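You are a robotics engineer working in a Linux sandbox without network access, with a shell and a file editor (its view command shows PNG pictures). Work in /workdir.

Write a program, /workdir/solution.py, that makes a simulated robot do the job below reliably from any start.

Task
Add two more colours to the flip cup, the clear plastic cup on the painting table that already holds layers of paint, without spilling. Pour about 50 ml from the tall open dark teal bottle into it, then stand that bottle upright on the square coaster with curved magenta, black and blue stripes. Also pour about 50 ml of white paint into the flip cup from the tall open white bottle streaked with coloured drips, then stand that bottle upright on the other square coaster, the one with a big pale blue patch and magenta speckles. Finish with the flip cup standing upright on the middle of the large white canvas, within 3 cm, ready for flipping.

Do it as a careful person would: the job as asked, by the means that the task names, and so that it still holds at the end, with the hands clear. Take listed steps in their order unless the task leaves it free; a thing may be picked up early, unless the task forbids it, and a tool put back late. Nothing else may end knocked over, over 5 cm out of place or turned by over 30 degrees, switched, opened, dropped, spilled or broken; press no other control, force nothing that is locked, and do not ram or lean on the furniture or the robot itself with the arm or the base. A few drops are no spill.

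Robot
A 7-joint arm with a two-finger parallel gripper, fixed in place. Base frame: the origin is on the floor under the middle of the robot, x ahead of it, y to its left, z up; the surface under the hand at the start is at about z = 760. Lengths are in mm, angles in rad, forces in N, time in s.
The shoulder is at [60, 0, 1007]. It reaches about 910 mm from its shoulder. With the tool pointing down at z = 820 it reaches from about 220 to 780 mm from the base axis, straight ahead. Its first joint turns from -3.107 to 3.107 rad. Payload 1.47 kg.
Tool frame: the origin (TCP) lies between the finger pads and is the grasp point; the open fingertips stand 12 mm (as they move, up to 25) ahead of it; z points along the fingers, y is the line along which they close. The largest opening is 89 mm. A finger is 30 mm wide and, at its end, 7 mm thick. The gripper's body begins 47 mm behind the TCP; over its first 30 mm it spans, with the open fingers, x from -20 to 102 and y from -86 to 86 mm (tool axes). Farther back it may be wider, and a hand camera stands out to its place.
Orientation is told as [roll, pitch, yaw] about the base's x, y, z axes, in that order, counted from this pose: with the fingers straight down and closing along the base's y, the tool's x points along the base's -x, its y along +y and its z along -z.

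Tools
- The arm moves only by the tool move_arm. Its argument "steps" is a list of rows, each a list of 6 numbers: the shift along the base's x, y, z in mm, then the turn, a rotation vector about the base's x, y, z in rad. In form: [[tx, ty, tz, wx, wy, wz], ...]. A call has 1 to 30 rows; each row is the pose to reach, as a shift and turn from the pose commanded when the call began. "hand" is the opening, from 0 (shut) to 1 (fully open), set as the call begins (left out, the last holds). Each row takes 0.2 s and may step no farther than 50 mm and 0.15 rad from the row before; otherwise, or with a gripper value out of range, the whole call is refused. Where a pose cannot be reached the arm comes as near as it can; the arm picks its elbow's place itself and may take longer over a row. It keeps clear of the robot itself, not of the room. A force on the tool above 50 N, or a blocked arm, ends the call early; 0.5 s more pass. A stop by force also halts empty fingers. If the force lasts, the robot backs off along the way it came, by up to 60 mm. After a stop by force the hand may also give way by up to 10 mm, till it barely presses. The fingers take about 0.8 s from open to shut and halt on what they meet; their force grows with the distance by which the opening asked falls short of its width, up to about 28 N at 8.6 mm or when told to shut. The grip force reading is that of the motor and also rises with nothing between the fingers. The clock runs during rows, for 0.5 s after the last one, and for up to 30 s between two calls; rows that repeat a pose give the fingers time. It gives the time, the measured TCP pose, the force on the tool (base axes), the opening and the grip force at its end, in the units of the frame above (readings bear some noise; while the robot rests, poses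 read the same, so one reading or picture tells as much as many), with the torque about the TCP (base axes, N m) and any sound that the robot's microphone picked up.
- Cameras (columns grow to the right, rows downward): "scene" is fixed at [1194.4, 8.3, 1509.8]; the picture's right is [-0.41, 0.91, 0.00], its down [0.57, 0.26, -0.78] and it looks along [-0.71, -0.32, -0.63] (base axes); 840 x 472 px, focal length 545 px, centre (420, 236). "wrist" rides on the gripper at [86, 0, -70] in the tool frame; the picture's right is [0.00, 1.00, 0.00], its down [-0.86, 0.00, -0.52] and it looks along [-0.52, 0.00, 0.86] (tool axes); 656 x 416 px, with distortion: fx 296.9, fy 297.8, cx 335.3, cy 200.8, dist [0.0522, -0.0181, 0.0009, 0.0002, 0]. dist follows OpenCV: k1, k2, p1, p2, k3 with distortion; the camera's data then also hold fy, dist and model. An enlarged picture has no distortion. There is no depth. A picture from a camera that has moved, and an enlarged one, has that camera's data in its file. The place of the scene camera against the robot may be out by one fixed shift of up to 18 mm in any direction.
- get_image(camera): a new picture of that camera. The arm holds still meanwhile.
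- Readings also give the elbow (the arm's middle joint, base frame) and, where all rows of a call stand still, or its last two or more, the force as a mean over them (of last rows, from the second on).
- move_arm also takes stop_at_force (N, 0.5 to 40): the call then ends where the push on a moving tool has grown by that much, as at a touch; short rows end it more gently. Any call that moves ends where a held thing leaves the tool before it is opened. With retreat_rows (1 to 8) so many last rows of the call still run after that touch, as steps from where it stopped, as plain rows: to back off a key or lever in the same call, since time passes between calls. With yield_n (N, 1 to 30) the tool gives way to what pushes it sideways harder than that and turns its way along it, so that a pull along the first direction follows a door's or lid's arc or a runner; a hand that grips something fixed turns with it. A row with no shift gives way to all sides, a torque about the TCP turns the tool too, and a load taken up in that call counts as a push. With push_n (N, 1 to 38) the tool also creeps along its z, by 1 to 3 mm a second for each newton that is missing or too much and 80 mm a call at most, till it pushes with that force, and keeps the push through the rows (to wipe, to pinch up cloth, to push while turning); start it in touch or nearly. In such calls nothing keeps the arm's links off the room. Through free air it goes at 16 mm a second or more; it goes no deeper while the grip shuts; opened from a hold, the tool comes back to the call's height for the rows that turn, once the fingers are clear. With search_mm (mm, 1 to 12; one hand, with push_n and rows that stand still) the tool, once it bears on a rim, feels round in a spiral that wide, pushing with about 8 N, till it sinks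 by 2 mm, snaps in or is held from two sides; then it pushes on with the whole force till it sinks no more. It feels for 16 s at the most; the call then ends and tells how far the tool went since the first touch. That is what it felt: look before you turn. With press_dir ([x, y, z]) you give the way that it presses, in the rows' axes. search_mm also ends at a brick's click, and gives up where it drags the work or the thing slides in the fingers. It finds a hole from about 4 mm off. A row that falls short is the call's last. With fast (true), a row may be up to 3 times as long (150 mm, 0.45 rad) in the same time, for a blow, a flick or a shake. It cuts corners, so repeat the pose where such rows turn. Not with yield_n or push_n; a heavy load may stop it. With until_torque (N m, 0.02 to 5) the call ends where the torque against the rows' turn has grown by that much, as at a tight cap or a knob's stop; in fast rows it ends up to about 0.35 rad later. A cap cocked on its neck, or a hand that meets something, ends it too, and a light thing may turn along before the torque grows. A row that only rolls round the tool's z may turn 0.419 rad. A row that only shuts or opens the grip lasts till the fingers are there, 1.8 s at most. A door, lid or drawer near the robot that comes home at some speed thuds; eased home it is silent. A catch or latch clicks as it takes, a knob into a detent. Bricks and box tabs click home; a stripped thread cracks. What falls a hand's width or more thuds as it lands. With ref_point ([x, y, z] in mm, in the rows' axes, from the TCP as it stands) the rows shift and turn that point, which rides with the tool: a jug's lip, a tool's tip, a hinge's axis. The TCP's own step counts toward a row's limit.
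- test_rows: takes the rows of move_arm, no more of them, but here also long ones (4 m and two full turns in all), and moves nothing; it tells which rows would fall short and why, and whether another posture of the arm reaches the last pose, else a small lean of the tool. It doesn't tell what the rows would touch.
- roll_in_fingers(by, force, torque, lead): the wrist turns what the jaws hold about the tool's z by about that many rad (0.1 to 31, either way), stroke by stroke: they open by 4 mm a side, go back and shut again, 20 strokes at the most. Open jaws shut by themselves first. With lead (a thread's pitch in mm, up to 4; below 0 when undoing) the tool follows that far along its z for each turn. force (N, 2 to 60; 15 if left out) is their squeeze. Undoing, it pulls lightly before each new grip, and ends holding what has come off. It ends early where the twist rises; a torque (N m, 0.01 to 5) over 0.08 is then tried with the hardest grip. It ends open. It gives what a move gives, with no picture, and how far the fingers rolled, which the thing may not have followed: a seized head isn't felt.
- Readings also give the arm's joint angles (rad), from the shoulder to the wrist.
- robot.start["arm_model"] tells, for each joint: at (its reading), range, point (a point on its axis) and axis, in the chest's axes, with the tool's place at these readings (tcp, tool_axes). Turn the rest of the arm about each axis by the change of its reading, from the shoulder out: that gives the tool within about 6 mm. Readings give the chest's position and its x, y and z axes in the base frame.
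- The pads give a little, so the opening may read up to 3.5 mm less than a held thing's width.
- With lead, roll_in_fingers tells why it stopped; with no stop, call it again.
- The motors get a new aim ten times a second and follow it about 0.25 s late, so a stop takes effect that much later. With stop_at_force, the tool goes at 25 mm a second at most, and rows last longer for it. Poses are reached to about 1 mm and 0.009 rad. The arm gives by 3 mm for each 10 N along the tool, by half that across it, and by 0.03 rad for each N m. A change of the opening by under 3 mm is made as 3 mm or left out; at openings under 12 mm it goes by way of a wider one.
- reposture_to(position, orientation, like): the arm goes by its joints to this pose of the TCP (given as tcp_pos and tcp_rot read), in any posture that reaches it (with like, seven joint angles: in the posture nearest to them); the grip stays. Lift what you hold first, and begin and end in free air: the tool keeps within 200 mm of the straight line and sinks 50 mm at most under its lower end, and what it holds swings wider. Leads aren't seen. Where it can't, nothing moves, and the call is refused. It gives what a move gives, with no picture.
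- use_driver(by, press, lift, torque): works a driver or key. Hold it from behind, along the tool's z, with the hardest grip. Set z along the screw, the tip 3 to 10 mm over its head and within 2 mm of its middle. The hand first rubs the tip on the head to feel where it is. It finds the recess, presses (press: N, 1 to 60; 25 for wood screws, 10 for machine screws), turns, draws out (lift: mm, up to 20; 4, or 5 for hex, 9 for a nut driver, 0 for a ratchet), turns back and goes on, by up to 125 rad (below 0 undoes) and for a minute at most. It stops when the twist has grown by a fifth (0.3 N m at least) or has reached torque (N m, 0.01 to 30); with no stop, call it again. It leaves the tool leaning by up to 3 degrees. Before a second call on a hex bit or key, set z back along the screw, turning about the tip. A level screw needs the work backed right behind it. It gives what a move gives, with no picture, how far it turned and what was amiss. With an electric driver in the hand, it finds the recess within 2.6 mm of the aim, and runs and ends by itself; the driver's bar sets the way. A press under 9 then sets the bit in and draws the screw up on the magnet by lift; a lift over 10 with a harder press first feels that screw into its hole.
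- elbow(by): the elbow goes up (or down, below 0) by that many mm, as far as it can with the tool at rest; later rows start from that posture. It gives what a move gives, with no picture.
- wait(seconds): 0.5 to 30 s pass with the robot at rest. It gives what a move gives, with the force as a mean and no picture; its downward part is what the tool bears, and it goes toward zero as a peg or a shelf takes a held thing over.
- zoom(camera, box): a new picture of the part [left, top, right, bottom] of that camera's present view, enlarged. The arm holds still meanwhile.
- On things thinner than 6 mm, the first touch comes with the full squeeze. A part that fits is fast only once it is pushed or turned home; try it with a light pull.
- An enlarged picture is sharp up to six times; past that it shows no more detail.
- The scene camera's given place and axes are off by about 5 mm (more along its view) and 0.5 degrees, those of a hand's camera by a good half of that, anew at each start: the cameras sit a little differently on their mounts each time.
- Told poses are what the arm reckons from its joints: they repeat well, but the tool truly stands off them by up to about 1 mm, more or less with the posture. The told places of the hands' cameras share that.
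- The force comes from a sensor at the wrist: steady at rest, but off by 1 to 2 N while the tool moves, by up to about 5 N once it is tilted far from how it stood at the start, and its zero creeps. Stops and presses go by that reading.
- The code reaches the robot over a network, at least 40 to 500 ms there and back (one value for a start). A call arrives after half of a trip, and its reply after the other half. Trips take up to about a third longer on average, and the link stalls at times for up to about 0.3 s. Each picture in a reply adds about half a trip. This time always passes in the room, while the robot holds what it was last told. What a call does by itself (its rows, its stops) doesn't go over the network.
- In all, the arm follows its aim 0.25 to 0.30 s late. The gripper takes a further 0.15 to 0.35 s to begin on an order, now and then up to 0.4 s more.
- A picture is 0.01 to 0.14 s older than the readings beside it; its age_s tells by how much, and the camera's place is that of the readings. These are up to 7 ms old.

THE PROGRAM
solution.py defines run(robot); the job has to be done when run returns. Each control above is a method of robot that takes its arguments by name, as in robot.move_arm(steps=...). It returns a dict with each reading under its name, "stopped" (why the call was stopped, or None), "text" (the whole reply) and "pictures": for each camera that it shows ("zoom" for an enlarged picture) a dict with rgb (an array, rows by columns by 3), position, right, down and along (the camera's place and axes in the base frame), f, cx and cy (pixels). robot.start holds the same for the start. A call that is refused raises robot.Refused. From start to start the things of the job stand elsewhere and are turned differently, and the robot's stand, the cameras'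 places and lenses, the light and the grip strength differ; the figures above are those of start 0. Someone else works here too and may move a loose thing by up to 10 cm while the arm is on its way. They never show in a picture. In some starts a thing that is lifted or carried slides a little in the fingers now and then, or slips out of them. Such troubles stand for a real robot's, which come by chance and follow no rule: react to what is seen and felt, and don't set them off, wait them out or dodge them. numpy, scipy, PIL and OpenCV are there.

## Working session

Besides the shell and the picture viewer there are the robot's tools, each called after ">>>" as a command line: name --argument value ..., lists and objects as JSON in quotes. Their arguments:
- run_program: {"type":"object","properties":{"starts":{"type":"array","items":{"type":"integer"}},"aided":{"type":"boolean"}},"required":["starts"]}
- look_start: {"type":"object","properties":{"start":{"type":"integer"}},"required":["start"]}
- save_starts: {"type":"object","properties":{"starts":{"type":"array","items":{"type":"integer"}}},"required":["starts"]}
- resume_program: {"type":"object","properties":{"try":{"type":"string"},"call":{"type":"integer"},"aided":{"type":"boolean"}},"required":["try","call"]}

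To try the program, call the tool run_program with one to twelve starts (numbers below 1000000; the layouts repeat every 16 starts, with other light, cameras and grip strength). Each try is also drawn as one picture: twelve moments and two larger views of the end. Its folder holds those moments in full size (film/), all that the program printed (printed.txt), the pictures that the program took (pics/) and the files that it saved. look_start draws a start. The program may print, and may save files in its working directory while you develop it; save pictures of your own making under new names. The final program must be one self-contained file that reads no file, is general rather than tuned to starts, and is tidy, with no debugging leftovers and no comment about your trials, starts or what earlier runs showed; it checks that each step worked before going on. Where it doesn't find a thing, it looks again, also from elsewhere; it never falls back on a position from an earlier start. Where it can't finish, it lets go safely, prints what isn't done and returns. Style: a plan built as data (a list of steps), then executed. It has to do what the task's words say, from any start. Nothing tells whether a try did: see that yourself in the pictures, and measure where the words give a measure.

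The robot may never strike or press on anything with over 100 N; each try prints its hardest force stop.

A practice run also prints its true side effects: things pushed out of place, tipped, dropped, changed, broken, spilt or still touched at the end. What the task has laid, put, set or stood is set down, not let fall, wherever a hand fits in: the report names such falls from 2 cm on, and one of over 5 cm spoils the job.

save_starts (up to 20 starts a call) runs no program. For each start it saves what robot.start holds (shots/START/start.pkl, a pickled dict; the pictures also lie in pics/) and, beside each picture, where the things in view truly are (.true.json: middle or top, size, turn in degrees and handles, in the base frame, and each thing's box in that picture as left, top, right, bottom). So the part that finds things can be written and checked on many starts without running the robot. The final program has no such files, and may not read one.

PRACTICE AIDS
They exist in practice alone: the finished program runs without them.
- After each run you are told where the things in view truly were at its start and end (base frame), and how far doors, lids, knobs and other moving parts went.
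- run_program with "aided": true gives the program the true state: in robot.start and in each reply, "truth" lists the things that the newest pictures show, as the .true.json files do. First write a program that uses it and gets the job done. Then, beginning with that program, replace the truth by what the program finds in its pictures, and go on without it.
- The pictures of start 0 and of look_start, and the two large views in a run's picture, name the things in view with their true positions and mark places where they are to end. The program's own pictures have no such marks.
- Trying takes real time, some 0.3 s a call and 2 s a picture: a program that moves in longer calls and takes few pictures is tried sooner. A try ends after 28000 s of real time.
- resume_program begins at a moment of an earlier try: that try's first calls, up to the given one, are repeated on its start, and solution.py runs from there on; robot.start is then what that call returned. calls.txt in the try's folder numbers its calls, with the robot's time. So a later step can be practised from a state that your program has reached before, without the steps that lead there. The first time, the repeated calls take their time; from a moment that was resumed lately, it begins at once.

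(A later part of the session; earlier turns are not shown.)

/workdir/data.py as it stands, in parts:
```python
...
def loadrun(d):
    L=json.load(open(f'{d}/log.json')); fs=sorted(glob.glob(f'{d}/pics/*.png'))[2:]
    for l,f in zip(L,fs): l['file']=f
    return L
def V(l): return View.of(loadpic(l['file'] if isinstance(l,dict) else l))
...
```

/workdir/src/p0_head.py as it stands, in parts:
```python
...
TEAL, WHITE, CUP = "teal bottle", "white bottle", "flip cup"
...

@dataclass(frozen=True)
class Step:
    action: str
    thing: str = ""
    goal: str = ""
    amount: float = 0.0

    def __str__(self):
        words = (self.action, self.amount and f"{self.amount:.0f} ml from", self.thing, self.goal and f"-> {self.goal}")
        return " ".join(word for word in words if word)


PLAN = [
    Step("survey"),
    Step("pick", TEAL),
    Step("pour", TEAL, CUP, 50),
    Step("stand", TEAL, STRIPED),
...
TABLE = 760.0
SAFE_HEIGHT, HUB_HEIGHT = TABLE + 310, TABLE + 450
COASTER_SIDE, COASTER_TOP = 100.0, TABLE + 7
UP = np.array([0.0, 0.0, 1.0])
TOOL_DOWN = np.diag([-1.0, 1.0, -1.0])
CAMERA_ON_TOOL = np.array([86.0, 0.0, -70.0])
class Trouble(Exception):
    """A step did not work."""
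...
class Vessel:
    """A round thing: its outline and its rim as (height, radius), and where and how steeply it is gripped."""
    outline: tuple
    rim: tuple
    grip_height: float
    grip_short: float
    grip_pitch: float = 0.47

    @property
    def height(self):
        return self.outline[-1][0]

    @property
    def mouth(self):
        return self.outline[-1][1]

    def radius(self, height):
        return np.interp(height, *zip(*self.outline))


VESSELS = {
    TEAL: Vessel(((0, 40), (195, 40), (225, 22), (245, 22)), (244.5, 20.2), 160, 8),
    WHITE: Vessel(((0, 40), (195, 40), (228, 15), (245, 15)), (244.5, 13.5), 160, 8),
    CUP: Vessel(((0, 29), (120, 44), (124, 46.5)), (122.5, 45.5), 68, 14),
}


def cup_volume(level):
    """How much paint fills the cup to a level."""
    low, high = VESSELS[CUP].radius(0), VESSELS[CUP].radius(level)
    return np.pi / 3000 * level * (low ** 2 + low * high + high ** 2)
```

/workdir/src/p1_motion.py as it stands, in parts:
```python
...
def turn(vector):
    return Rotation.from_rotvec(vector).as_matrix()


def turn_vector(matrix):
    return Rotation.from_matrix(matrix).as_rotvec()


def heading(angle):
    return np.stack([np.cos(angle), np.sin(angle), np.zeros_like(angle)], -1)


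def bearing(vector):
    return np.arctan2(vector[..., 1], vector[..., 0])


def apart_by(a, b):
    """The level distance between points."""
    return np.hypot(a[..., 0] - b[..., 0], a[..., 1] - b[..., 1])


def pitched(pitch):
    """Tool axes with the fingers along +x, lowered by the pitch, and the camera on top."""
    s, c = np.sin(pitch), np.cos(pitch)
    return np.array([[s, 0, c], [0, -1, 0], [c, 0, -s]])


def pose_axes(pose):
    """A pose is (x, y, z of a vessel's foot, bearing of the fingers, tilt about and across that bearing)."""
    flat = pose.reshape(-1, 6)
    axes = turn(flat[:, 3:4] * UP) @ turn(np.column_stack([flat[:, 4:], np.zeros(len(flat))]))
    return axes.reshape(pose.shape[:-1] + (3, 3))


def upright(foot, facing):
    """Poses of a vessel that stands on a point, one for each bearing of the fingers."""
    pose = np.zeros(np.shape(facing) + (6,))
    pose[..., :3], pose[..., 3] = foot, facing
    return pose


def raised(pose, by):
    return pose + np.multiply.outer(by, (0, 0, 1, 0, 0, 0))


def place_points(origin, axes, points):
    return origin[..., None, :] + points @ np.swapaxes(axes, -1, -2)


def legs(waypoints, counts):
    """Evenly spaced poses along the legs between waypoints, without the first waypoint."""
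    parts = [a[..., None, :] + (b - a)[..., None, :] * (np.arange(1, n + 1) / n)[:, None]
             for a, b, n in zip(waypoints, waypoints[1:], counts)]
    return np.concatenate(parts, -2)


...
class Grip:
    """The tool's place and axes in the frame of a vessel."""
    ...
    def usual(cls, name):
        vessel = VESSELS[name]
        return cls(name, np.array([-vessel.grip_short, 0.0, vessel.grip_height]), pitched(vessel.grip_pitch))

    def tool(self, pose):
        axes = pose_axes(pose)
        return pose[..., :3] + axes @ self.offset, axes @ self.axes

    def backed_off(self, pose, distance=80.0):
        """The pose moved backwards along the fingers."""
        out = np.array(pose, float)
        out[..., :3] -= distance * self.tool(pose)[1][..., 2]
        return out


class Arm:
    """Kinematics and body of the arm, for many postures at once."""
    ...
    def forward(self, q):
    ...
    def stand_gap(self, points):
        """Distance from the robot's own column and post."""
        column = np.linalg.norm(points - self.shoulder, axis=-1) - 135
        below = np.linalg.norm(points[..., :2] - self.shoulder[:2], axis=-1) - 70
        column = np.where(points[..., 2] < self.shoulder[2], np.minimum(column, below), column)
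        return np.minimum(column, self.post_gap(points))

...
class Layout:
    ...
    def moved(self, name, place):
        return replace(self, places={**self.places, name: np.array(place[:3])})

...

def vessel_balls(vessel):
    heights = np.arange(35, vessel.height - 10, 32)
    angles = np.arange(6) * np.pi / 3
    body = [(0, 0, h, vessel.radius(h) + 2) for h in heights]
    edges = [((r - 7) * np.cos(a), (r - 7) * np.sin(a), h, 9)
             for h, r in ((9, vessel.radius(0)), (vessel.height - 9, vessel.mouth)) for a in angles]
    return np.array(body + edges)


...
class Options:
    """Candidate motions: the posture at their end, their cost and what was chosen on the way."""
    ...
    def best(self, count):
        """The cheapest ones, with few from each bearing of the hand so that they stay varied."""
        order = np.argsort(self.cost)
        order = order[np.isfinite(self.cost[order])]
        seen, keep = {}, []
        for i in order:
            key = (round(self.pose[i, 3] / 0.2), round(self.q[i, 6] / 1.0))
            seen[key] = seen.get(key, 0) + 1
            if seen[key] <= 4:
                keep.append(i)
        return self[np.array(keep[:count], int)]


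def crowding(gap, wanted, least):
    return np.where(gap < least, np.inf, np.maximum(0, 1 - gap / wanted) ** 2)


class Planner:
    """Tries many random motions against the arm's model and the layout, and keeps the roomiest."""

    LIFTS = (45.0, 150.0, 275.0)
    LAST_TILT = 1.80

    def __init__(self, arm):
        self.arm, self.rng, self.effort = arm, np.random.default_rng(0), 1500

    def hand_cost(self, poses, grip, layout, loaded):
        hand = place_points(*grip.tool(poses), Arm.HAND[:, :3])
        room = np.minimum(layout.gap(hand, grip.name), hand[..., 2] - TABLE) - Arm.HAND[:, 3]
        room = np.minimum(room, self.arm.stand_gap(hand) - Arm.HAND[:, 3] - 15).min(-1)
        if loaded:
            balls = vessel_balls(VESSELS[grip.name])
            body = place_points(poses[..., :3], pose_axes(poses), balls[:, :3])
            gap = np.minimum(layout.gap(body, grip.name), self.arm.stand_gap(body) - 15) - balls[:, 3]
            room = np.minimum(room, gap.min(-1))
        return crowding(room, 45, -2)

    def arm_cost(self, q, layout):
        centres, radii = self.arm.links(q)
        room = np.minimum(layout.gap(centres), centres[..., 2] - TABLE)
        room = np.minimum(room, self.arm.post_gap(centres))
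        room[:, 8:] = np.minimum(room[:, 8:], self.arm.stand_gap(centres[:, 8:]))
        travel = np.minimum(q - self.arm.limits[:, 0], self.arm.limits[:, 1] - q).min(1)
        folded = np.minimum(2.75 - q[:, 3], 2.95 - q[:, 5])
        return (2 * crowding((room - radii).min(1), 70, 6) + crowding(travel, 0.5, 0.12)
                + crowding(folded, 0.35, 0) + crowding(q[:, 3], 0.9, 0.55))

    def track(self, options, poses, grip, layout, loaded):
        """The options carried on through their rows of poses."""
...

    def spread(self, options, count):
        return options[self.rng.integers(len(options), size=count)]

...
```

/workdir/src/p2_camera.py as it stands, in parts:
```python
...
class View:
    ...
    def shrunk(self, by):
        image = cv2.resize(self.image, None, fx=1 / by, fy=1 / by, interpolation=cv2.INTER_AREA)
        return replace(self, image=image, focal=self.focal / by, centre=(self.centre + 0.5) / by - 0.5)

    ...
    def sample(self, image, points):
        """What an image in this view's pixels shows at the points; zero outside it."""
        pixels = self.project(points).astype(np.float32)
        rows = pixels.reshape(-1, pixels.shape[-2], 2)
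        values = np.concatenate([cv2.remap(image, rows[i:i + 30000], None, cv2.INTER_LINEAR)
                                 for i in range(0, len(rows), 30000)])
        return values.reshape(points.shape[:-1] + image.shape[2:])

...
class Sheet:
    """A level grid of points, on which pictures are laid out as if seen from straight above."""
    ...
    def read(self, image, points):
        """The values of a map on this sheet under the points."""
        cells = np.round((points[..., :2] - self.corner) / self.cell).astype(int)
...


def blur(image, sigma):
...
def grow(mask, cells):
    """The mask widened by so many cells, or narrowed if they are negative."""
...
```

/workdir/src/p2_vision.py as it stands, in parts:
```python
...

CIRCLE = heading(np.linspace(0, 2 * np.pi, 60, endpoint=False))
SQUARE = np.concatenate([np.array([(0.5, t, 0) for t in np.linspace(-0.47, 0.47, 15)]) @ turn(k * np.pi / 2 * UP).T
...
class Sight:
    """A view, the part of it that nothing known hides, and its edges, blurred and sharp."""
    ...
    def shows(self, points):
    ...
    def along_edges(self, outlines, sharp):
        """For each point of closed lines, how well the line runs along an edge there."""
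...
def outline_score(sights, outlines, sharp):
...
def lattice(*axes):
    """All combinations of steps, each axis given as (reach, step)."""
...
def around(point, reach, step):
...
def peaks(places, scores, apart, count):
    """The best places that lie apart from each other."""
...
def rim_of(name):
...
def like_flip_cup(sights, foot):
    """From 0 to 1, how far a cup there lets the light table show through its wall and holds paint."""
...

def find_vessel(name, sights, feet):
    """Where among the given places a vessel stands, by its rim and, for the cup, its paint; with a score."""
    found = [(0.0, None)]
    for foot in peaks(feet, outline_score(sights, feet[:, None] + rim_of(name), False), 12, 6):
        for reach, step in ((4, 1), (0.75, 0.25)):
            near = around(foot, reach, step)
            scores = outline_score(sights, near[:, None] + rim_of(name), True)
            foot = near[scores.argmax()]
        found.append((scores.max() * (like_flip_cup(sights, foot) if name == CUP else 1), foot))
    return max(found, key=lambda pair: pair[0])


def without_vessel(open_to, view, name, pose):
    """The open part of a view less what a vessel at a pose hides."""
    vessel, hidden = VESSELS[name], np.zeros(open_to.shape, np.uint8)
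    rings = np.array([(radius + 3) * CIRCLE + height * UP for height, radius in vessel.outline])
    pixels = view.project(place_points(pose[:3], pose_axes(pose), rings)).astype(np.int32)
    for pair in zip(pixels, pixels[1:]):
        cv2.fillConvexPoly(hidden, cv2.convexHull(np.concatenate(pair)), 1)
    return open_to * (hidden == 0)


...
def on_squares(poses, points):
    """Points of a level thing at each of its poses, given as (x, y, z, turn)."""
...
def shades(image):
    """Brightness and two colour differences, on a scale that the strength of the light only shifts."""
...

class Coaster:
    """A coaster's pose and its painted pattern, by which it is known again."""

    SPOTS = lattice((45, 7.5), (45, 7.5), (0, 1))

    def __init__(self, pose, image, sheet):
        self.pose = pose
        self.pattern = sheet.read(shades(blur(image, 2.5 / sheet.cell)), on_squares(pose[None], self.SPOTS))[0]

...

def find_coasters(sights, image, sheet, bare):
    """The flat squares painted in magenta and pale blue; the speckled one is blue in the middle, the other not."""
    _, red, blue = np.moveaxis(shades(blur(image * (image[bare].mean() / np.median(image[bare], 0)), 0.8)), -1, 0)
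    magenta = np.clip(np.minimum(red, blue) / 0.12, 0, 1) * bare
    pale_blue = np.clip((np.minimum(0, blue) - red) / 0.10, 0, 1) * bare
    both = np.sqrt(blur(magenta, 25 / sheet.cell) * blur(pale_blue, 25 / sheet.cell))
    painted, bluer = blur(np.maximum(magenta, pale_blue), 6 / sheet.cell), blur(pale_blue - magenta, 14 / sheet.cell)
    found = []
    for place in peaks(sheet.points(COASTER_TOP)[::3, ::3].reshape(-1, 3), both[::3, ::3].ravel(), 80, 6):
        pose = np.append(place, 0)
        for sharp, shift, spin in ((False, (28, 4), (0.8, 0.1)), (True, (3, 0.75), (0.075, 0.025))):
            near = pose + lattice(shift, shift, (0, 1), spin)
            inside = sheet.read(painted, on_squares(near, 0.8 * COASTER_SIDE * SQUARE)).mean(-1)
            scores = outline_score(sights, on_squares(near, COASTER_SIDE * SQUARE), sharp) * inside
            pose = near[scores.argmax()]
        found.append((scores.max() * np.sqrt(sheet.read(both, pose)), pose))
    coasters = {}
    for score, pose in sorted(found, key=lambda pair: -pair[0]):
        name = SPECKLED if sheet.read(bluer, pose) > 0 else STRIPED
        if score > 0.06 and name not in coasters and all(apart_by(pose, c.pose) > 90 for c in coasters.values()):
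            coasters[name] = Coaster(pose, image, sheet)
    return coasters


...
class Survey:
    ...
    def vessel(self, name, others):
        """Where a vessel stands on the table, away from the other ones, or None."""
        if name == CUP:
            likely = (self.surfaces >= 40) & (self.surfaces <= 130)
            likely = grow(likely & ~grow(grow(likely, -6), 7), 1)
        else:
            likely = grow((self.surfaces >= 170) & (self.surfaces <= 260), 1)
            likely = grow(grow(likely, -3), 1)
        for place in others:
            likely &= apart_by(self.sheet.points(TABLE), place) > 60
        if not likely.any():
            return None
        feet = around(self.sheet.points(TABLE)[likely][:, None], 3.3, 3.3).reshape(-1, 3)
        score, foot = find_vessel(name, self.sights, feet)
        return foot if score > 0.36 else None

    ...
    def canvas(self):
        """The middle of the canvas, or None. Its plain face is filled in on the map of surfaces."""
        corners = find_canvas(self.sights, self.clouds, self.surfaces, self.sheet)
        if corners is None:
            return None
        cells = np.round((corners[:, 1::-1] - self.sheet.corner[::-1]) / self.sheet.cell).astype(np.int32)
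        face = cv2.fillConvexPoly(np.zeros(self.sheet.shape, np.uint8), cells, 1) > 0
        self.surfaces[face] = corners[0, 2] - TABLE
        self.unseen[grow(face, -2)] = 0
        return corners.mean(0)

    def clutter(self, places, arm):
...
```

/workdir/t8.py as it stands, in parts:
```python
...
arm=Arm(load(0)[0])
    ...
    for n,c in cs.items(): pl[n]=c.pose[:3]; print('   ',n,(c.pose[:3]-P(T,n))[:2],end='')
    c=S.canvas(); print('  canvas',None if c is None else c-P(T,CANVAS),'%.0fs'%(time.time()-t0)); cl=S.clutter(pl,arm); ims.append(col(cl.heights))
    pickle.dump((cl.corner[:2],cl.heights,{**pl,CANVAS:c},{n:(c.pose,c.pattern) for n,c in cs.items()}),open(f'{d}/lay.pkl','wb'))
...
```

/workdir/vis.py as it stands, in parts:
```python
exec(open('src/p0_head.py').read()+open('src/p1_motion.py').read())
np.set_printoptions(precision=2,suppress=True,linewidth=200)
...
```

```bash
cd /workdir; cat runs/009_start1/printed.txt | cut -c1-1500; echo; cut -c1-260 runs/007_start0/printed.txt | awk 'NR<=150' | head -120; python - <<'EOF'
exec(open('data.py').read())
L=loadrun('runs/009_start1')
for i,l in enumerate(L):
    if l['tag']=='look':
        w=V(l); z=V(L[i+1]); print(np.abs(w.axes.T@z.axes-np.eye(3)).max(), z.image.shape, z.focal, z.centre)
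z=V(L[11]); w=V('runs/009_start1/pics/000_scene.png'); print(np.abs(w.axes.T@z.axes-np.eye(3)).max(), z.image.shape, z.focal, z.centre)
EOF
```

```text
refused it found no way there; nothing moved
teal bottle weight 4.75 77.6 [15.93]
MOVED atcup 70.3 plastic riser [418.0, 342.0, 791.0] [444.0, 661.0, 791.0] 0 tcp [270.1, 591.1, 1195.5]
MOVED look 73.7 plastic riser [444.0, 661.0, 791.0] [418.0, 342.0, 791.0] 0 tcp [248.4, 551.8, 1065.5]
[ -3.65  -1.57 275.   110.  ]  1.42:-0.13,-0.13 1.44:-0.13,-0.10 1.46:-0.09,-0.09 1.48:-0.18,-0.17 1.50:-0.16,-0.17 1.51:-0.09,-0.07 1.52:-0.16,-0.17 1.53:-0.28,-0.23 1.54:-0.17,-0.16 1.55:0.01,0.08 1.56:0.31,0.38 0.62 back 0.71
MOVED way 147.8 clean stir stick [20.0, 704.0, 761.0] [-10.0, 708.0, 761.0] 0 tcp [173.3, 569.8, 1132.5]
MOVED over 151.0 plastic riser [418.0, 342.0, 791.0] [444.0, 661.0, 791.0] 0 tcp [146.8, 576.3, 951.2]
down 15.600000000000023 lifts [275. 275. 275. 150.  32.]
MOVED left 161.4 plastic riser [444.0, 661.0, 791.0] [418.0, 342.0, 791.0] 0 tcp [246.9, 567.9, 1070.1]
MOVED left 161.4 clean stir stick [-10.0, 708.0, 761.0] [20.0, 704.0, 761.0] 0 tcp [246.9, 567.9, 1070.1]
MOVED before 173.0 plastic riser [418.0, 342.0, 791.0] [444.0, 661.0, 791.0] 0 tcp [397.7, 285.4, 956.0]
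white bottle weight 3.93 79.2 [12.82]
MOVED look 202.6 plastic riser [444.0, 661.0, 791.0] [418.0, 342.0, 791.0] 0 tcp [246.8, 557.5, 1066.3]
[  2.41  -1.4  275.   110.  ]  1.42:-0.02,-0.02 1.44:-0.10,-0.09 1.46:0.02,0.00 1.48:-0.01,-0.02 1.50:0.02,0.01 1.51:0.01,0.01 1.52:-0.16,-0.15 1.53:0.03,0.00 1.54:0.06,0.10 1.55:0.14,0.12 1.56:-0.01,0.01 1.57:-0.03,-0.08 1.58:-0.12,-0.13 1.59:-0.04,-0.06 1.60:-0.02,-0.01 1.61:-0.08,-0.08 1.62:-0.10,-0.12 1.63:-0.07,-0.07 1.64:-0.21,-0.21 1.65:-0.21,-0.21 1.66:-0.26,-0.31 1.67:-0.24,-0.22 1.68:-0.05,0.23 1.69:0.33,0.47 0.71 back 0.89
MOVED way 335.1 clean stir stick [20.0, 704.0, 761.0] [-10.0, 708.0, 761.0] 0 tcp [205.5, 752.1, 1079.9]
MOVED way 335.1 plastic riser [418.0, 342.0, 791.0] [444.0, 661.0, 791.0] 0 tcp [205.5, 752.1, 1079.9]
down 0.39999999999997726 lifts [275. 275. 275.  45.  32.]
MOVED above 356.0 plastic riser [444.0, 661.0, 791.0] [418.0, 342.0, 791.0] 0 tcp [310.4, 547.4, 1069.9]
MOVED before 360.7 clean stir stick [-10.0, 708.0, 761.0] [20.0, 704.0, 761.0] 0 tcp [310.9, 546.2, 864.1]
MOVED near 362.9 clean stir stick [20.0, 704.0, 761.0] [-10.0, 708.0, 761.0] 0 tcp [300.7, 571.6, 851.2]
cup 79 78.4 0.0
cup 76 76.5 3.3
cup 73 74.9 8.6
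cup 70 73.3 12.9
flip cup weight 4.54 72.8 [3.24]
MOVED way 391.3 plastic riser [418.0, 342.0, 791.0] [876.0, 682.0, 791.0] 0 tcp [590.5, 508.8, 977.6]
down 0.8999999999999773 lifts [ 20. 150. 150. 150. 104.]
MOVED left 405.6 plastic riser [876.0, 682.0, 791.0] [444.0, 661.0, 791.0] 0 tcp [652.0, 384.4, 1069.5]

None
grip 24.4 None [512.1, -264.4, 829.8] F [-1.07, 1.69, 3.92] M [-0.1, 0.04, 0.01] w 61.9 22.2
WEIGHT 2.32
None
stopped in row 12: the force on the tool changed by as much as was asked; the commanded pose now lies on the row's line, as far along as the tool got
None
{'centre': [438.0, 100.0, 840.0], 'yaw': -146.0, 'tilt': 0}
[  2.19  -1.06 275.   110.  ] [44.57]
None
grip 69.3 None [271.7, -145.5, 920.4] F [-0.15, -0.48, 0.17] M [-0.05, -0.1, 0.03] w 78.7 28.0
WEIGHT 4.47
None
step 91.3 t 1.470 1.467 F -0.08
step 93.8 t 1.480 1.478 F 0.10
step 96.3 t 1.490 1.486 F 0.04
step 98.8 t 1.500 1.501 F -0.03
step 101.3 t 1.510 1.508 F -0.10
step 103.8 t 1.520 1.517 F -0.07
step 106.3 t 1.530 1.532 F -0.04
step 108.8 t 1.540 1.539 F -0.07
step 111.3 t 1.550 1.547 F -0.08
step 113.8 t 1.560 1.560 F -0.17
step 116.3 t 1.570 1.569 F -0.18
step 118.8 t 1.580 1.578 F -0.09
step 121.3 t 1.590 1.586 F -0.10
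step 123.8 t 1.600 1.599 F 0.02
step 126.3 t 1.610 1.613 F -0.13
step 128.8 t 1.620 1.621 F -0.21
step 131.3 t 1.630 1.631 F -0.13
step 133.9 t 1.640 1.638 F 0.04
step 136.4 t 1.650 1.649 F 0.16
step 138.9 t 1.660 1.659 F 0.23
hold 141.1 t 1.660 1.659 F 0.27
hold 143.3 t 1.660 1.659 F 0.38
hold 145.6 t 1.660 1.659 F 0.46
hold 147.8 t 1.660 1.659 F 0.48
hold 150.0 t 1.660 1.659 F 0.57
hold 152.2 t 1.660 1.659 F 0.62
back 154.8 t 1.560 1.560 F 0.59
back 158.5 t 1.560 1.560 F 0.61
again 161.0 t 1.670 1.676 F 0.80
again 162.7 t 1.670 1.676 F 0.83
again 164.4 t 1.670 1.676 F 0.92
again 166.2 t 1.670 1.676 F 0.93
back 169.7 t 1.570 1.570 F 0.91
None
stopped in row 8: the force on the tool changed by as much as was asked; the commanded pose now lies on the row's line, as far along as the tool got
None
[  2.38  -1.12 275.   110.  ] [47.59]
None
grip 208.1 None [272.1, -285.6, 919.9] F [-0.33, 0.53, 0.07] M [-0.01, 0.01, -0.03] w 79.5 28.2
WEIGHT 4.119999999999999
None
step 233.5 t 1.530 1.531 F -1.04
step 236.0 t 1.540 1.536 F -1.37
step 238.5 t 1.550 1.551 F -1.05
step 241.1 t 1.560 1.556 F -1.35
step 243.5 t 1.570 1.570 F -1.35
step 246.2 t 1.580 1.578 F -1.26
step 248.7 t 1.590 1.590 F -1.41
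step 251.2 t 1.600 1.603 F -1.49
step 253.7 t 1.610 1.607 F -1.41
step 256.2 t 1.620 1.619 F -1.43
step 258.7 t 1.630 1.635 F -1.31
step 261.2 t 1.640 1.640 F -1.12
step 263.7 t 1.650 1.649 F -1.03
step 266.2 t 1.660 1.663 F -0.93
step 268.7 t 1.670 1.672 F -0.86
step 271.4 t 1.680 1.680 F -0.50
step 273.9 t 1.690 1.690 F -0.38
step 276.4 t 1.700 1.699 F -0.35
step 278.9 t 1.710 1.709 F -0.16
step 281.4 t 1.720 1.719 F 0.02
step 283.9 t 1.730 1.730 F 0.06
step 286.4 t 1.740 1.740 F 0.31
step 288.9 t 1.750 1.751 F 0.45
hold 291.1 t 1.750 1.751 F 0.58
hold 293.3 t 1.750 1.751 F 0.65
hold 295.5 t 1.750 1.751 F 0.70
hold 297.8 t 1.750 1.751 F 0.77
hold 300.0 t 1.750 1.751 F 0.80
hold 302.2 t 1.750 1.751 F 0.87
back 304.7 t 1.650 1.651 F 0.82
back 308.5 t 1.650 1.651 F 0.81
again 311.0 t 1.760 1.759 F 0.88
again 312.7 t 1.760 1.759 F 0.87
again 314.4 t 1.760 1.759 F 0.92
again 316.2 t 1.760 1.759 F 0.95
back 319.7 t 1.660 1.660 F 0.95
None
stopped in row 12: the force on the tool changed by as much as was asked; the commanded pose now lies on the row's line, as far along as the tool got
None
0.0028481671309475635 (418, 656, 3) [636.5 636.5] [-55.8 -31.3]
0.0004389755704329273 (418, 656, 3) [636.5 636.5] [-55.8 -31.3]
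0.004900365119864285 (418, 656, 3) [635.2 635.2] [-54.4  13.9]
0.0001833742035421157 (418, 656, 3) [635.2 635.2] [-54.4  13.9]
4.440892098500626e-16 (472, 840, 3) [2855.5 2855.5] [ 61.3 439.5]
```

```bash
cd /workdir; python - <<'EOF'
import re
p='src/p1_motion.py'; s=open(p).read()
def sub(a,b,cnt=1):
    global s
    assert s.count(a)>=1,a
    s=s.replace(a,b,cnt)
sub('''    def backed_off(self, pose, distance=80.0):''','''    def pose(self, position, axes):
        """The pose of a nearly upright vessel for a pose of the tool."""
        frame = axes @ self.axes.T
        facing = bearing(frame[:, 0])
        return np.array([*(position - frame @ self.offset), facing, *turn_vector(turn(-facing * UP) @ frame)[:2]])

    def backed_off(self, pose, distance=80.0):''')
sub('''def vessel_balls(vessel):''','''@dataclass
class Anywhere:
    """Stands in for the layout where tall things may be anywhere but right beside the shoulder."""
    shoulder: np.ndarray

    def gap(self, points, without=None):
        return np.maximum(points[..., 2] - (SAFE_HEIGHT - 40), 230 - apart_by(points, self.shoulder))


def vessel_balls(vessel):''')
sub('''        return self[np.array(keep[:count], int)]
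''','''        if not keep:
            raise Trouble("no clear way was found")
        return self[np.array(keep[:count])]

    def choice(self):
        return {key: values[0] for key, values in self.best(1).chosen.items()}
''')
a=s.index('    LIFTS = (45.0'); b=s.index('    def arm_cost(')
s=s[:a]+'''    def __init__(self, arm):
        self.arm, self.anywhere = arm, Anywhere(arm.shoulder)
        self.rng, self.effort = np.random.default_rng(0), 0

    def hand_room(self, position, axes, layout, without=None):
        hand = place_points(position, axes, Arm.HAND[:, :3])
        room = np.minimum(layout.gap(hand, without), hand[..., 2] - TABLE)
        return (np.minimum(room, self.arm.stand_gap(hand) - 15) - Arm.HAND[:, 3]).min(-1)

    def hand_cost(self, poses, grip, layout, loaded):
        room = self.hand_room(*grip.tool(poses), layout, grip.name)
        if loaded:
            balls = vessel_balls(VESSELS[grip.name])
            body = place_points(poses[..., :3], pose_axes(poses), balls[:, :3])
            gap = np.minimum(layout.gap(body, grip.name), self.arm.stand_gap(body) - 15) - balls[:, 3]
            room = np.minimum(room, gap.min(-1))
        return crowding(room, 45, -2)

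'''+s[b:]
a=s.index('    def spread(self'); 
s=s[:a]+'''    def aloft_cost(self, q):
        """The cost of postures with the empty hand high over the table."""
        room = self.hand_room(*self.arm.forward(q)[:2], self.anywhere)
        return self.arm_cost(q, self.anywhere) + 2 * crowding(room, 80, 5)

    def postures(self, position, axes):
        """A random posture for each tool pose, and whether it is a sound one."""
        low, high = (-0.6, -0.3, -0.8, 0.9, -1.6, 0.0, -2.6), (0.6, 0.8, 0.8, 2.0, 1.6, 2.4, 2.6)
        q = self.rng.uniform(low, high, (len(position), 7))
        q[:, 0] += bearing(position - self.arm.shoulder)
        q, reached = self.arm.follow(q, position, axes, 25)
        return q, reached & (np.abs(q[:, 2]) < 1.3) & (np.abs(q[:, 4]) < 2.2) & (q[:, 1] > -0.9)

    def lookout(self, now, place, facing, pitch):
        """A roomy posture that has the hand's camera about at a place and facing about one way."""
        strays = self.rng.normal(0, 1, (500, 3)) * self.rng.uniform(0, 1, (500, 1))
        axes = turn((facing + 0.6 * strays[:, 2:]) * UP) @ pitched(pitch)
        q, sound = self.postures(place + strays * (70, 70, 0) - axes @ CAMERA_ON_TOOL, axes)
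        cost = 3 * self.aloft_cost(q) + (strays ** 2).sum(1) + 0.3 * np.linalg.norm(q - now, axis=1)
        return Options(q, upright(place, np.zeros(len(q))), np.where(sound, cost, np.inf), {"q": q}).choice()["q"]

    def transit(self, start, end):
        """Postures on a roomy way by the joints from one posture high over the table to another."""
        fewest = int(np.abs(end - start).max() / 1.2) + 1
        for pieces, worst in ((fewest, 4.0), (fewest + 1, 8.0), (fewest + 2, np.inf)):
            parts = np.linspace(0, 1, pieces + 1)[:, None, None]
            bends = self.rng.normal(0, 1, (300, 7)) * self.rng.uniform(0, 0.5, (300, 1))
            ways = start + parts * (end - start) + np.sin(np.pi * parts) * bends
            cost = self.aloft_cost(legs(ways, (6,) * pieces).reshape(-1, 7)).reshape(300, -1)
            cost = cost.mean(1) + cost.max(1) + np.linalg.norm(bends, axis=1)
            if cost.min() < worst:
                return ways[1:, cost.argmin()]
        raise Trouble("no clear way was found over the table")

    def hubs(self, poses, grip):
        """The poses raised till the tool is high over the table, and shifted at random toward or from the robot."""
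        position = grip.tool(poses)[0]
        hubs = raised(poses, HUB_HEIGHT - position[:, 2])
        hubs[:, :3] += heading(bearing(position - self.arm.shoulder)) * self.rng.uniform(-170, 90, (len(poses), 1))
        return hubs

    def rise(self, q, position, axes):
        """A place high over the table to which the empty hand can be taken as it is turned."""
        grip, poses = Grip("", np.zeros(3), axes), upright(position, np.zeros(100))
        hubs = self.hubs(poses, grip)
        options = Options(np.tile(q, (100, 1)), poses, apart_by(hubs, poses) / 100, {"hub": hubs[:, :3]})
        return self.track(options, legs([poses, hubs], (4,)), grip, self.anywhere, False).choice()["hub"]

    def spread(self, options):
        options = options.best(40)
        return options[self.rng.integers(len(options), size=self.effort)]

    def pick(self, grip, layout):
        """Postures over a vessel from which the open hand can be brought down and slid around it."""
        pose = upright(layout.places[grip.name], self.rng.uniform(-np.pi, np.pi, self.effort))
        before = grip.backed_off(pose)
        above = raised(before, SAFE_HEIGHT - grip.tool(before)[0][:, 2])
        route = [self.hubs(above, grip), above, before, pose]
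        q, sound = self.postures(*grip.tool(route[0]))
        options = Options(q, route[0], np.where(sound, self.aloft_cost(q), np.inf), {"q": q, "pick": np.stack(route, 1)})
        return self.track(options, legs(route, (4, 5, 4)), grip, layout, False)

    def carry(self, options, key, goal, grip, layout):
        """Routes up to a random height, by a random point between, and down to the goal."""
        count, start = len(options), options.pose
        lift = TABLE + self.rng.choice((45.0, 150.0, 275.0), count, p=(0.4, 0.35, 0.25))
        top, over = (raised(pose, np.maximum(0, lift - pose[:, 2])) for pose in (start, goal))
        via = top + (over - top) * self.rng.uniform(0.25, 0.75, (count, 1))
        via[:, :2] += self.rng.normal(0, 1, (count, 2)) * self.rng.choice((10, 50, 110), (count, 1))
        via[:, 2] = np.maximum(top[:, 2], over[:, 2])
        via[:, 3] = top[:, 3] + (over[:, 3] - top[:, 3]) * self.rng.uniform(0.1, 0.9, count)
        route = [start, top, via, over, goal]
        options = self.track(options, legs(route, (4, 13, 13, 4)), grip, layout, True)
        options.cost += np.linalg.norm(np.diff(np.stack(route)[..., :3], axis=0), axis=2).sum(0) / 250
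        options.chosen[key] = np.stack(route, 1)
        return options

    def pour(self, options, cup, grip, layout):
        """Ways to bring the held bottle over the cup and tip it all the way."""
        count, outward = self.effort, bearing(cup - self.arm.shoulder)
        style = np.column_stack([outward + self.rng.uniform(-2.6, 2.6, count),
                                 self.rng.choice((-1, 1), count) * self.rng.uniform(1.15, 1.75, count),
                                 self.rng.choice((LOOK_LIFT, 275.0), count), self.rng.choice((45.0, 110.0), count)])
        poses = pouring_poses(VESSELS[grip.name], cup, style[:, None], np.linspace(0, LAST_TILT, 13))
        q = (outward, 0.3, 0, 1.4, 0, 0.6, 0) + (style[:, :1] - outward) * (0, 0, 0, 0, -0.3, 0, 0.8)
        q, reached = self.arm.follow(q, *grip.tool(poses[:, 0]), 20)
        cost = np.where(reached, (style[:, 3] - 45) / 40 + 30 * np.cos(style[:, 1]) ** 2, np.inf)
        trial = self.track(Options(q, poses[:, 0], cost, {"index": np.arange(count)}), poses, grip, layout, True)
        good = self.rng.choice(trial.best(150).chosen["index"], count)
        options, style, poses = self.spread(options), style[good], poses[good]
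        laps = 2 * np.pi * np.round((options.pose[:, 3] - outward) / (2 * np.pi) + self.rng.normal(0, 0.1, count))
        style[:, 0] += laps
        poses[..., 3] += laps[:, None]
        options.chosen["pour"] = style
        options = self.carry(options, "to cup", poses[:, 0], grip, layout)
        options.cost = self.track(options, poses[:, 1:], grip, layout, True).cost + cost[good]
        return options

    def stand(self, options, spot, grip, layout):
        """Ways to carry the held vessel to a spot, set it down and draw the hand back and up."""
        options, count = self.spread(options), self.effort
        facing = bearing(spot - self.arm.shoulder) + self.rng.normal(0, 1, count) * self.rng.choice((0.4, 1.5), count)
        facing = options.pose[:, 3] + (facing - options.pose[:, 3] + np.pi) % (2 * np.pi) - np.pi
        down = upright(spot, facing)
        goal = raised(down, 25)
        options = self.carry(options, "to stand", goal, grip, layout)
        after = grip.backed_off(down)
        above = raised(after, SAFE_HEIGHT - grip.tool(after)[0][:, 2])
        above[:, :3] -= 30 * heading(facing)
        options.chosen["leave"] = np.stack([down, after, above], 1)
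        return self.track(options, legs([goal, down, after, above], (1, 3, 5)), grip, layout.moved(grip.name, spot), False)

    def plan(self, actions, q, pose, grip, layout):
        """The best way through a chain of actions on one vessel, each given with the place that it leads to."""
        for self.effort in (1500, 4000, 10000):
            try:
                options = Options(q[None], pose[None], np.zeros(1))
                for action, place in actions:
                    if action == "pick":
                        options = self.pick(grip, layout)
                    else:
                        options = getattr(self, action)(options, place, grip, layout)
                return options.choice()
            except Trouble:
                continue
        raise Trouble(f"no clear way was found for the {grip.name}")


def pouring_poses(vessel, cup, style, tilt):
    """The bottle's pose at a tilt: its lip over the cup, its body clear of the rim and the table.

    The style is the bearing of the fingers, the way of the pour from that bearing,
    and how high the bottle's foot is kept at first and at last.
    """
    facing, way, first, last, tilt = np.broadcast_arrays(*np.moveaxis(style, -1, 0), tilt)
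    short, clearance = 14.0, 18.0
    heights = np.linspace(vessel.height - 110, vessel.height, 23)
    radii = vessel.radius(heights) + 12 * (np.abs(heights - vessel.grip_height) < 25)
    s, c = np.sin(tilt)[..., None], np.cos(tilt)[..., None]
    ahead = (heights - vessel.height) * s + (radii - vessel.mouth) * c - short
    rise = (heights - vessel.height) * c - (radii - vessel.mouth) * s
    outside = np.maximum(0, -ahead - VESSELS[CUP].mouth)
    over_rim = np.sqrt(np.maximum(0, clearance ** 2 - outside ** 2)) - 3 * np.maximum(0, outside - clearance) - rise
    stage = np.clip(tilt / LOOK_TILT - 1, -1, 1)
    lift = LOOK_LIFT + np.abs(stage) * (np.where(stage < 0, first, last) - LOOK_LIFT)
    over_table = lift + vessel.height * np.cos(tilt) + (vessel.radius(0) - vessel.mouth) * np.sin(tilt)
    pose = upright(cup - short * heading(facing + way), facing)
    pose[..., 2] = np.maximum(cup[2] + VESSELS[CUP].height + over_rim.max(-1), TABLE + over_table)
    pose[..., 4], pose[..., 5] = -tilt * np.sin(way), tilt * np.cos(way)
    lip = vessel.mouth * heading(way) + vessel.height * UP
    pose[..., :3] -= (pose_axes(pose) @ lip[..., None])[..., 0]
    return pose
'''
open(p,'w').write(s)

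p='src/p0_head.py'; s=open(p).read()
sub('''UP = np.array''','''LOOK_TILT, LOOK_LIFT, LAST_TILT = 0.6, 150.0, 1.82
PAINT_WEIGHT = 0.0111
UP = np.array''')
a=s.index('@dataclass(frozen=True)\nclass Vessel'); b=s.index('    @property\n    def height')
s=s[:a]+'''@dataclass(frozen=True)
class Vessel:
    """A round thing: its outline and its rim as (height, radius), and where it is gripped.

    Its marks are half circles (height, radius, 1 on the near side or -1 on the far one,
    1 where edges run along it or -1 where streaks cross it).
    A bottle's paint reaches its lip at the brim tilt less a share for its weight.
    """
    outline: tuple
    rim: tuple
    grip_height: float
    grip_short: float
    marks: tuple = ()
    brim_tilt: float = 0.0

'''+s[b:]
a=s.index('VESSELS = {'); b=s.index('def cup_volume')
s=s[:a]+'''VESSELS = {
    TEAL: Vessel(((0, 40), (195, 40), (225, 22), (245, 22)), (244.5, 20.2), 160, 8,
                 ((238, 22, 1, 1), (197, 40, 1, 1), (197, 40, -1, 1)), 1.745),
    WHITE: Vessel(((0, 40), (195, 40), (228, 15), (245, 15)), (244.5, 13.5), 160, 8,
                  ((238.5, 15.3, 1, 1), (234.5, 15.3, 1, 1), (222, 21, 1, -1), (209, 30, 1, -1), (197, 40, -1, 1)), 1.82),
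    CUP: Vessel(((0, 29), (120, 44), (124, 46.5)), (122.5, 45.5), 68, 14),
}


'''+s[b:]
open(p,'w').write(s)
p='src/p1_motion.py'; s=open(p).read()
sub('pitched(vessel.grip_pitch)','pitched(0.47)')
open(p,'w').write(s)

p='src/p2_vision.py'; s=open(p).read()
a=s.index('def find_vessel'); b=s.index('def without_vessel')
s=s[:a]+'''def marks_score(name, sights, feet):
    """How well the ribs, the streaks and the shoulder of a bottle show at each place."""
    height, radius, side, sense = np.array(VESSELS[name].marks).T[..., None]
    total, seen = np.zeros((2, len(feet)))
    for sight in sights:
        half = heading(bearing(sight.view.position - feet[0]) + np.linspace(-1.3, 1.3, 24))
        arcs = feet[:, None] + ((radius * side)[..., None] * half + height[..., None] * UP).reshape(-1, 3)
        shown = sight.shows(arcs)
        total += (sight.along_edges(arcs, True) * shown * np.repeat(sense, len(half))).mean(1)
        seen += shown.mean(1)
    return total / np.maximum(seen, 0.5)


def vessel_score(name, sights, feet):
    score = np.maximum(0, outline_score(sights, feet[:, None] + rim_of(name), True))
    return np.sqrt(score * np.maximum(0, marks_score(name, sights, feet))) if VESSELS[name].marks else score


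def find_vessel(name, sights, feet):
    """Where among the given places a vessel most likely stands, as (score, foot)."""
    found = [(0.0, None)]
    for foot in peaks(feet, outline_score(sights, feet[:, None] + rim_of(name), False), 9, 8):
        for reach, step in ((4, 1), (0.75, 0.25)):
            near = around(foot, reach, step)
            scores = vessel_score(name, sights, near)
            foot = near[scores.argmax()]
        found.append((scores.max() * (like_flip_cup(sights, foot) if name == CUP else 1), foot))
    return max(found, key=lambda pair: pair[0])


def find_again(name, sights, layout, margin):
    """Where a vessel is now, as (score, foot); a new place has to fit better than its last one by a margin."""
    last = layout.places[name]
    feet = around(last, 125, 2.5)
    feet = feet[(layout.gap(feet + 100 * UP, name) > 15) & (apart_by(feet, last) > 8)]
    here, there = find_vessel(name, sights, around(last, 3, 1.5)), find_vessel(name, sights, feet)
    return there if there[0] > here[0] + margin else here


'''+s[b:]
a=s.index('class Coaster:'); b=s.index('def find_coasters')
s=s[:a]+'''class Stand:
    """A flat thing that a vessel is to stand on, at a pose (x, y, z, turn)."""

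    def __init__(self, pose):
        self.pose = pose

    def fit(self, sights):
        """A function that scores poses against the sights."""
        raise NotImplementedError

    def follow(self, sights):
        """Takes a new pose if the sights show the thing clearly somewhere else."""
        fit = self.fit(sights)

        def best(shift, spin):
            pose = self.pose
            for shift, spin in ((shift, spin), ((4, 1), (0.08, 0.02))):
                poses = pose + lattice(shift, shift, (0, 1), spin)
                scores = np.concatenate([fit(part) for part in np.array_split(poses, len(poses) // 1000 + 1)])
                pose = poses[scores.argmax()]
            return scores.max(), pose

        (here, _), (there, pose) = best((2, 2), (0, 1)), best((120, 5), (0.6, 0.12))
        if there > max(0.6, here + 0.15):
            self.pose = pose


class Canvas(Stand):
    """It is known again by its edges."""

    def __init__(self, corners):
        super().__init__(np.append(corners.mean(0), 0))
        self.corners = corners - self.pose[:3]

    def fit(self, sights):
        edge = legs([*self.corners, self.corners[0]], (20,) * 4)
        coarse = [Sight(sight.view.shrunk(2)) for sight in sights]
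        return lambda poses: outline_score(coarse, on_squares(poses, edge), False)


class Coaster(Stand):
    """It is known again by its painted pattern."""

    SPOTS = lattice((45, 7.5), (45, 7.5), (0, 1))

    def __init__(self, pose, image, sheet):
        super().__init__(pose)
        self.pattern = sheet.read(shades(blur(image, 2.5 / sheet.cell)), on_squares(pose[None], self.SPOTS))[0]

    def fit(self, sights):
        sheet = Sheet.around(self.pose, 220, 2.0)
        points = sheet.points(COASTER_TOP)
        layers = [(shades(blur(sight.view.sample(sight.view.image, points), 1.2)), grow(sight.shows(points), -2))
                  for sight in sights]
        return lambda poses: np.max([self.likeness(*layer, sheet, poses) for layer in layers], 0)

    def likeness(self, image, shown, sheet, poses):
        """How well the pattern fits at each pose, less where little of it shows."""
        points = on_squares(poses, self.SPOTS)
        weights = sheet.read(shown, points)[..., None]
        count = weights.sum(1, keepdims=True) + 1e-3
        x, y = ((v - (v * weights).sum(1, keepdims=True) / count) * weights
                for v in (sheet.read(image, points), self.pattern))
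        alike = (x * y).sum((1, 2)) / np.sqrt((x * x).sum((1, 2)) * (y * y).sum((1, 2)) + 1e-3)
        return alike * np.minimum(1, 2 * count.ravel() / len(self.SPOTS)) ** 0.5


'''+s[b:]
sub('''        """The middle of the canvas, or None.''','''        """The canvas, or None.''')
sub('''        return corners.mean(0)
''','''        return Canvas(corners)
''')
sub('return foot if score > 0.36 else None','return foot if score > SEEN else None')
sub('''CIRCLE = heading(''','''SEEN = 0.3
CIRCLE = heading(''')
open(p,'w').write(s)
EOF
sed -i 's/c=S.canvas(); print/c=S.canvas(); cv=c; c=None if c is None else c.pose[:3]; print/' t8.py; python t8.py
```

```text
runs/011_start16 13s
    teal bottle 252 0.59 [-0.07  0.65]None0.00,1.00,0.00,0.03,0.11,0.49,1.00,0.55,    flip cup 15255 0.58 [-0.57  1.45] 25s
    speckled coaster [-1.87  0.4 ]    striped coaster [-2.87 -0.85]  canvas [ 0.7   4.88 -3.15] 35s
runs/011_start17 12s
    teal bottle 531 0.68 [0.16 0.54]    white bottle 243 0.45 [0.71 0.29]0.00,0.00,0.00,0.00,0.00,1.00,0.00,0.00,    flip cup 12681 0.58 [0.46 0.79] 20s
    speckled coaster [ 0.66 -0.01]    striped coaster [0.16 0.24]  canvas [ 0.51  3.3  -4.08] 30s
runs/011_start18 9s
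    teal bottle 495 0.67 [-0.44  1.53]    white bottle 270 0.49 [-0.49  1.03]0.00,1.00,0.00,0.00,0.49,0.00,0.00,0.60,    flip cup 11187 0.48 [-1.44  1.08] 17s
    speckled coaster [ 2.51 -1.97]    striped coaster [-1.49  2.03]  canvas [-1.94  2.03 -3.66] 27s
runs/011_start19 11s
    teal bottle 558 0.69 [ 0.8  -0.17]    white bottle 351 0.46 [-0.5  -0.87]0.00,0.00,0.00,0.00,0.00,1.00,0.00,0.00,    flip cup 11466 0.57 [ 2.95 -0.22] 22s
    speckled coaster [1.25 0.58]    striped coaster [1.25 1.08]  canvas [-1.76 -0.45 -2.79] 32s
runs/011_start20 12s
    teal bottle 594 0.70 [-0.59  0.79]    white bottle 252 0.49 [-0.34  0.89]1.00,0.00,0.00,0.00,0.00,0.00,0.53,0.00,    flip cup 20025 0.61 [-0.59  0.29] 23s
    speckled coaster [-0.09 -0.16]    striped coaster [-0.84  0.34]  canvas [-2.41  0.89 -1.1 ] 34s
runs/011_start23 9s
    teal bottle 468 0.61 [-0.71  1.92]    white bottle 252 0.48 [-1.21  0.47]0.00,0.00,1.00,0.00,0.00,0.00,0.00,0.00,    flip cup 8586 0.55 [-1.41  0.52] 16s
    speckled coaster [ 0.84 -1.03]    striped coaster [-0.91  1.97]  canvas [-5.04  1.85 -2.19] 24s
runs/011_start24 7s
NoneNone0.00,1.00,0.00,0.99,1.00,0.00,0.71,0.00,    flip cup 10782 0.61 [-1.    0.97] 13s
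    speckled coaster [-0.05  0.92]    striped coaster [-0.55  1.67]  canvas [ 1.81  4.85 -2.23] 19s
runs/011_start27 11s
    teal bottle 585 0.65 [0.82 1.59]    white bottle 288 0.50 [0.87 1.29]0.00,1.00,0.00,0.00,0.00,0.00,0.00,0.00,    flip cup 7074 0.50 [1.32 1.49] 20s
    speckled coaster [ 0.62 -0.46]    striped coaster [0.62 0.54]  canvas [-2.48  1.81 -0.73] 31s
```

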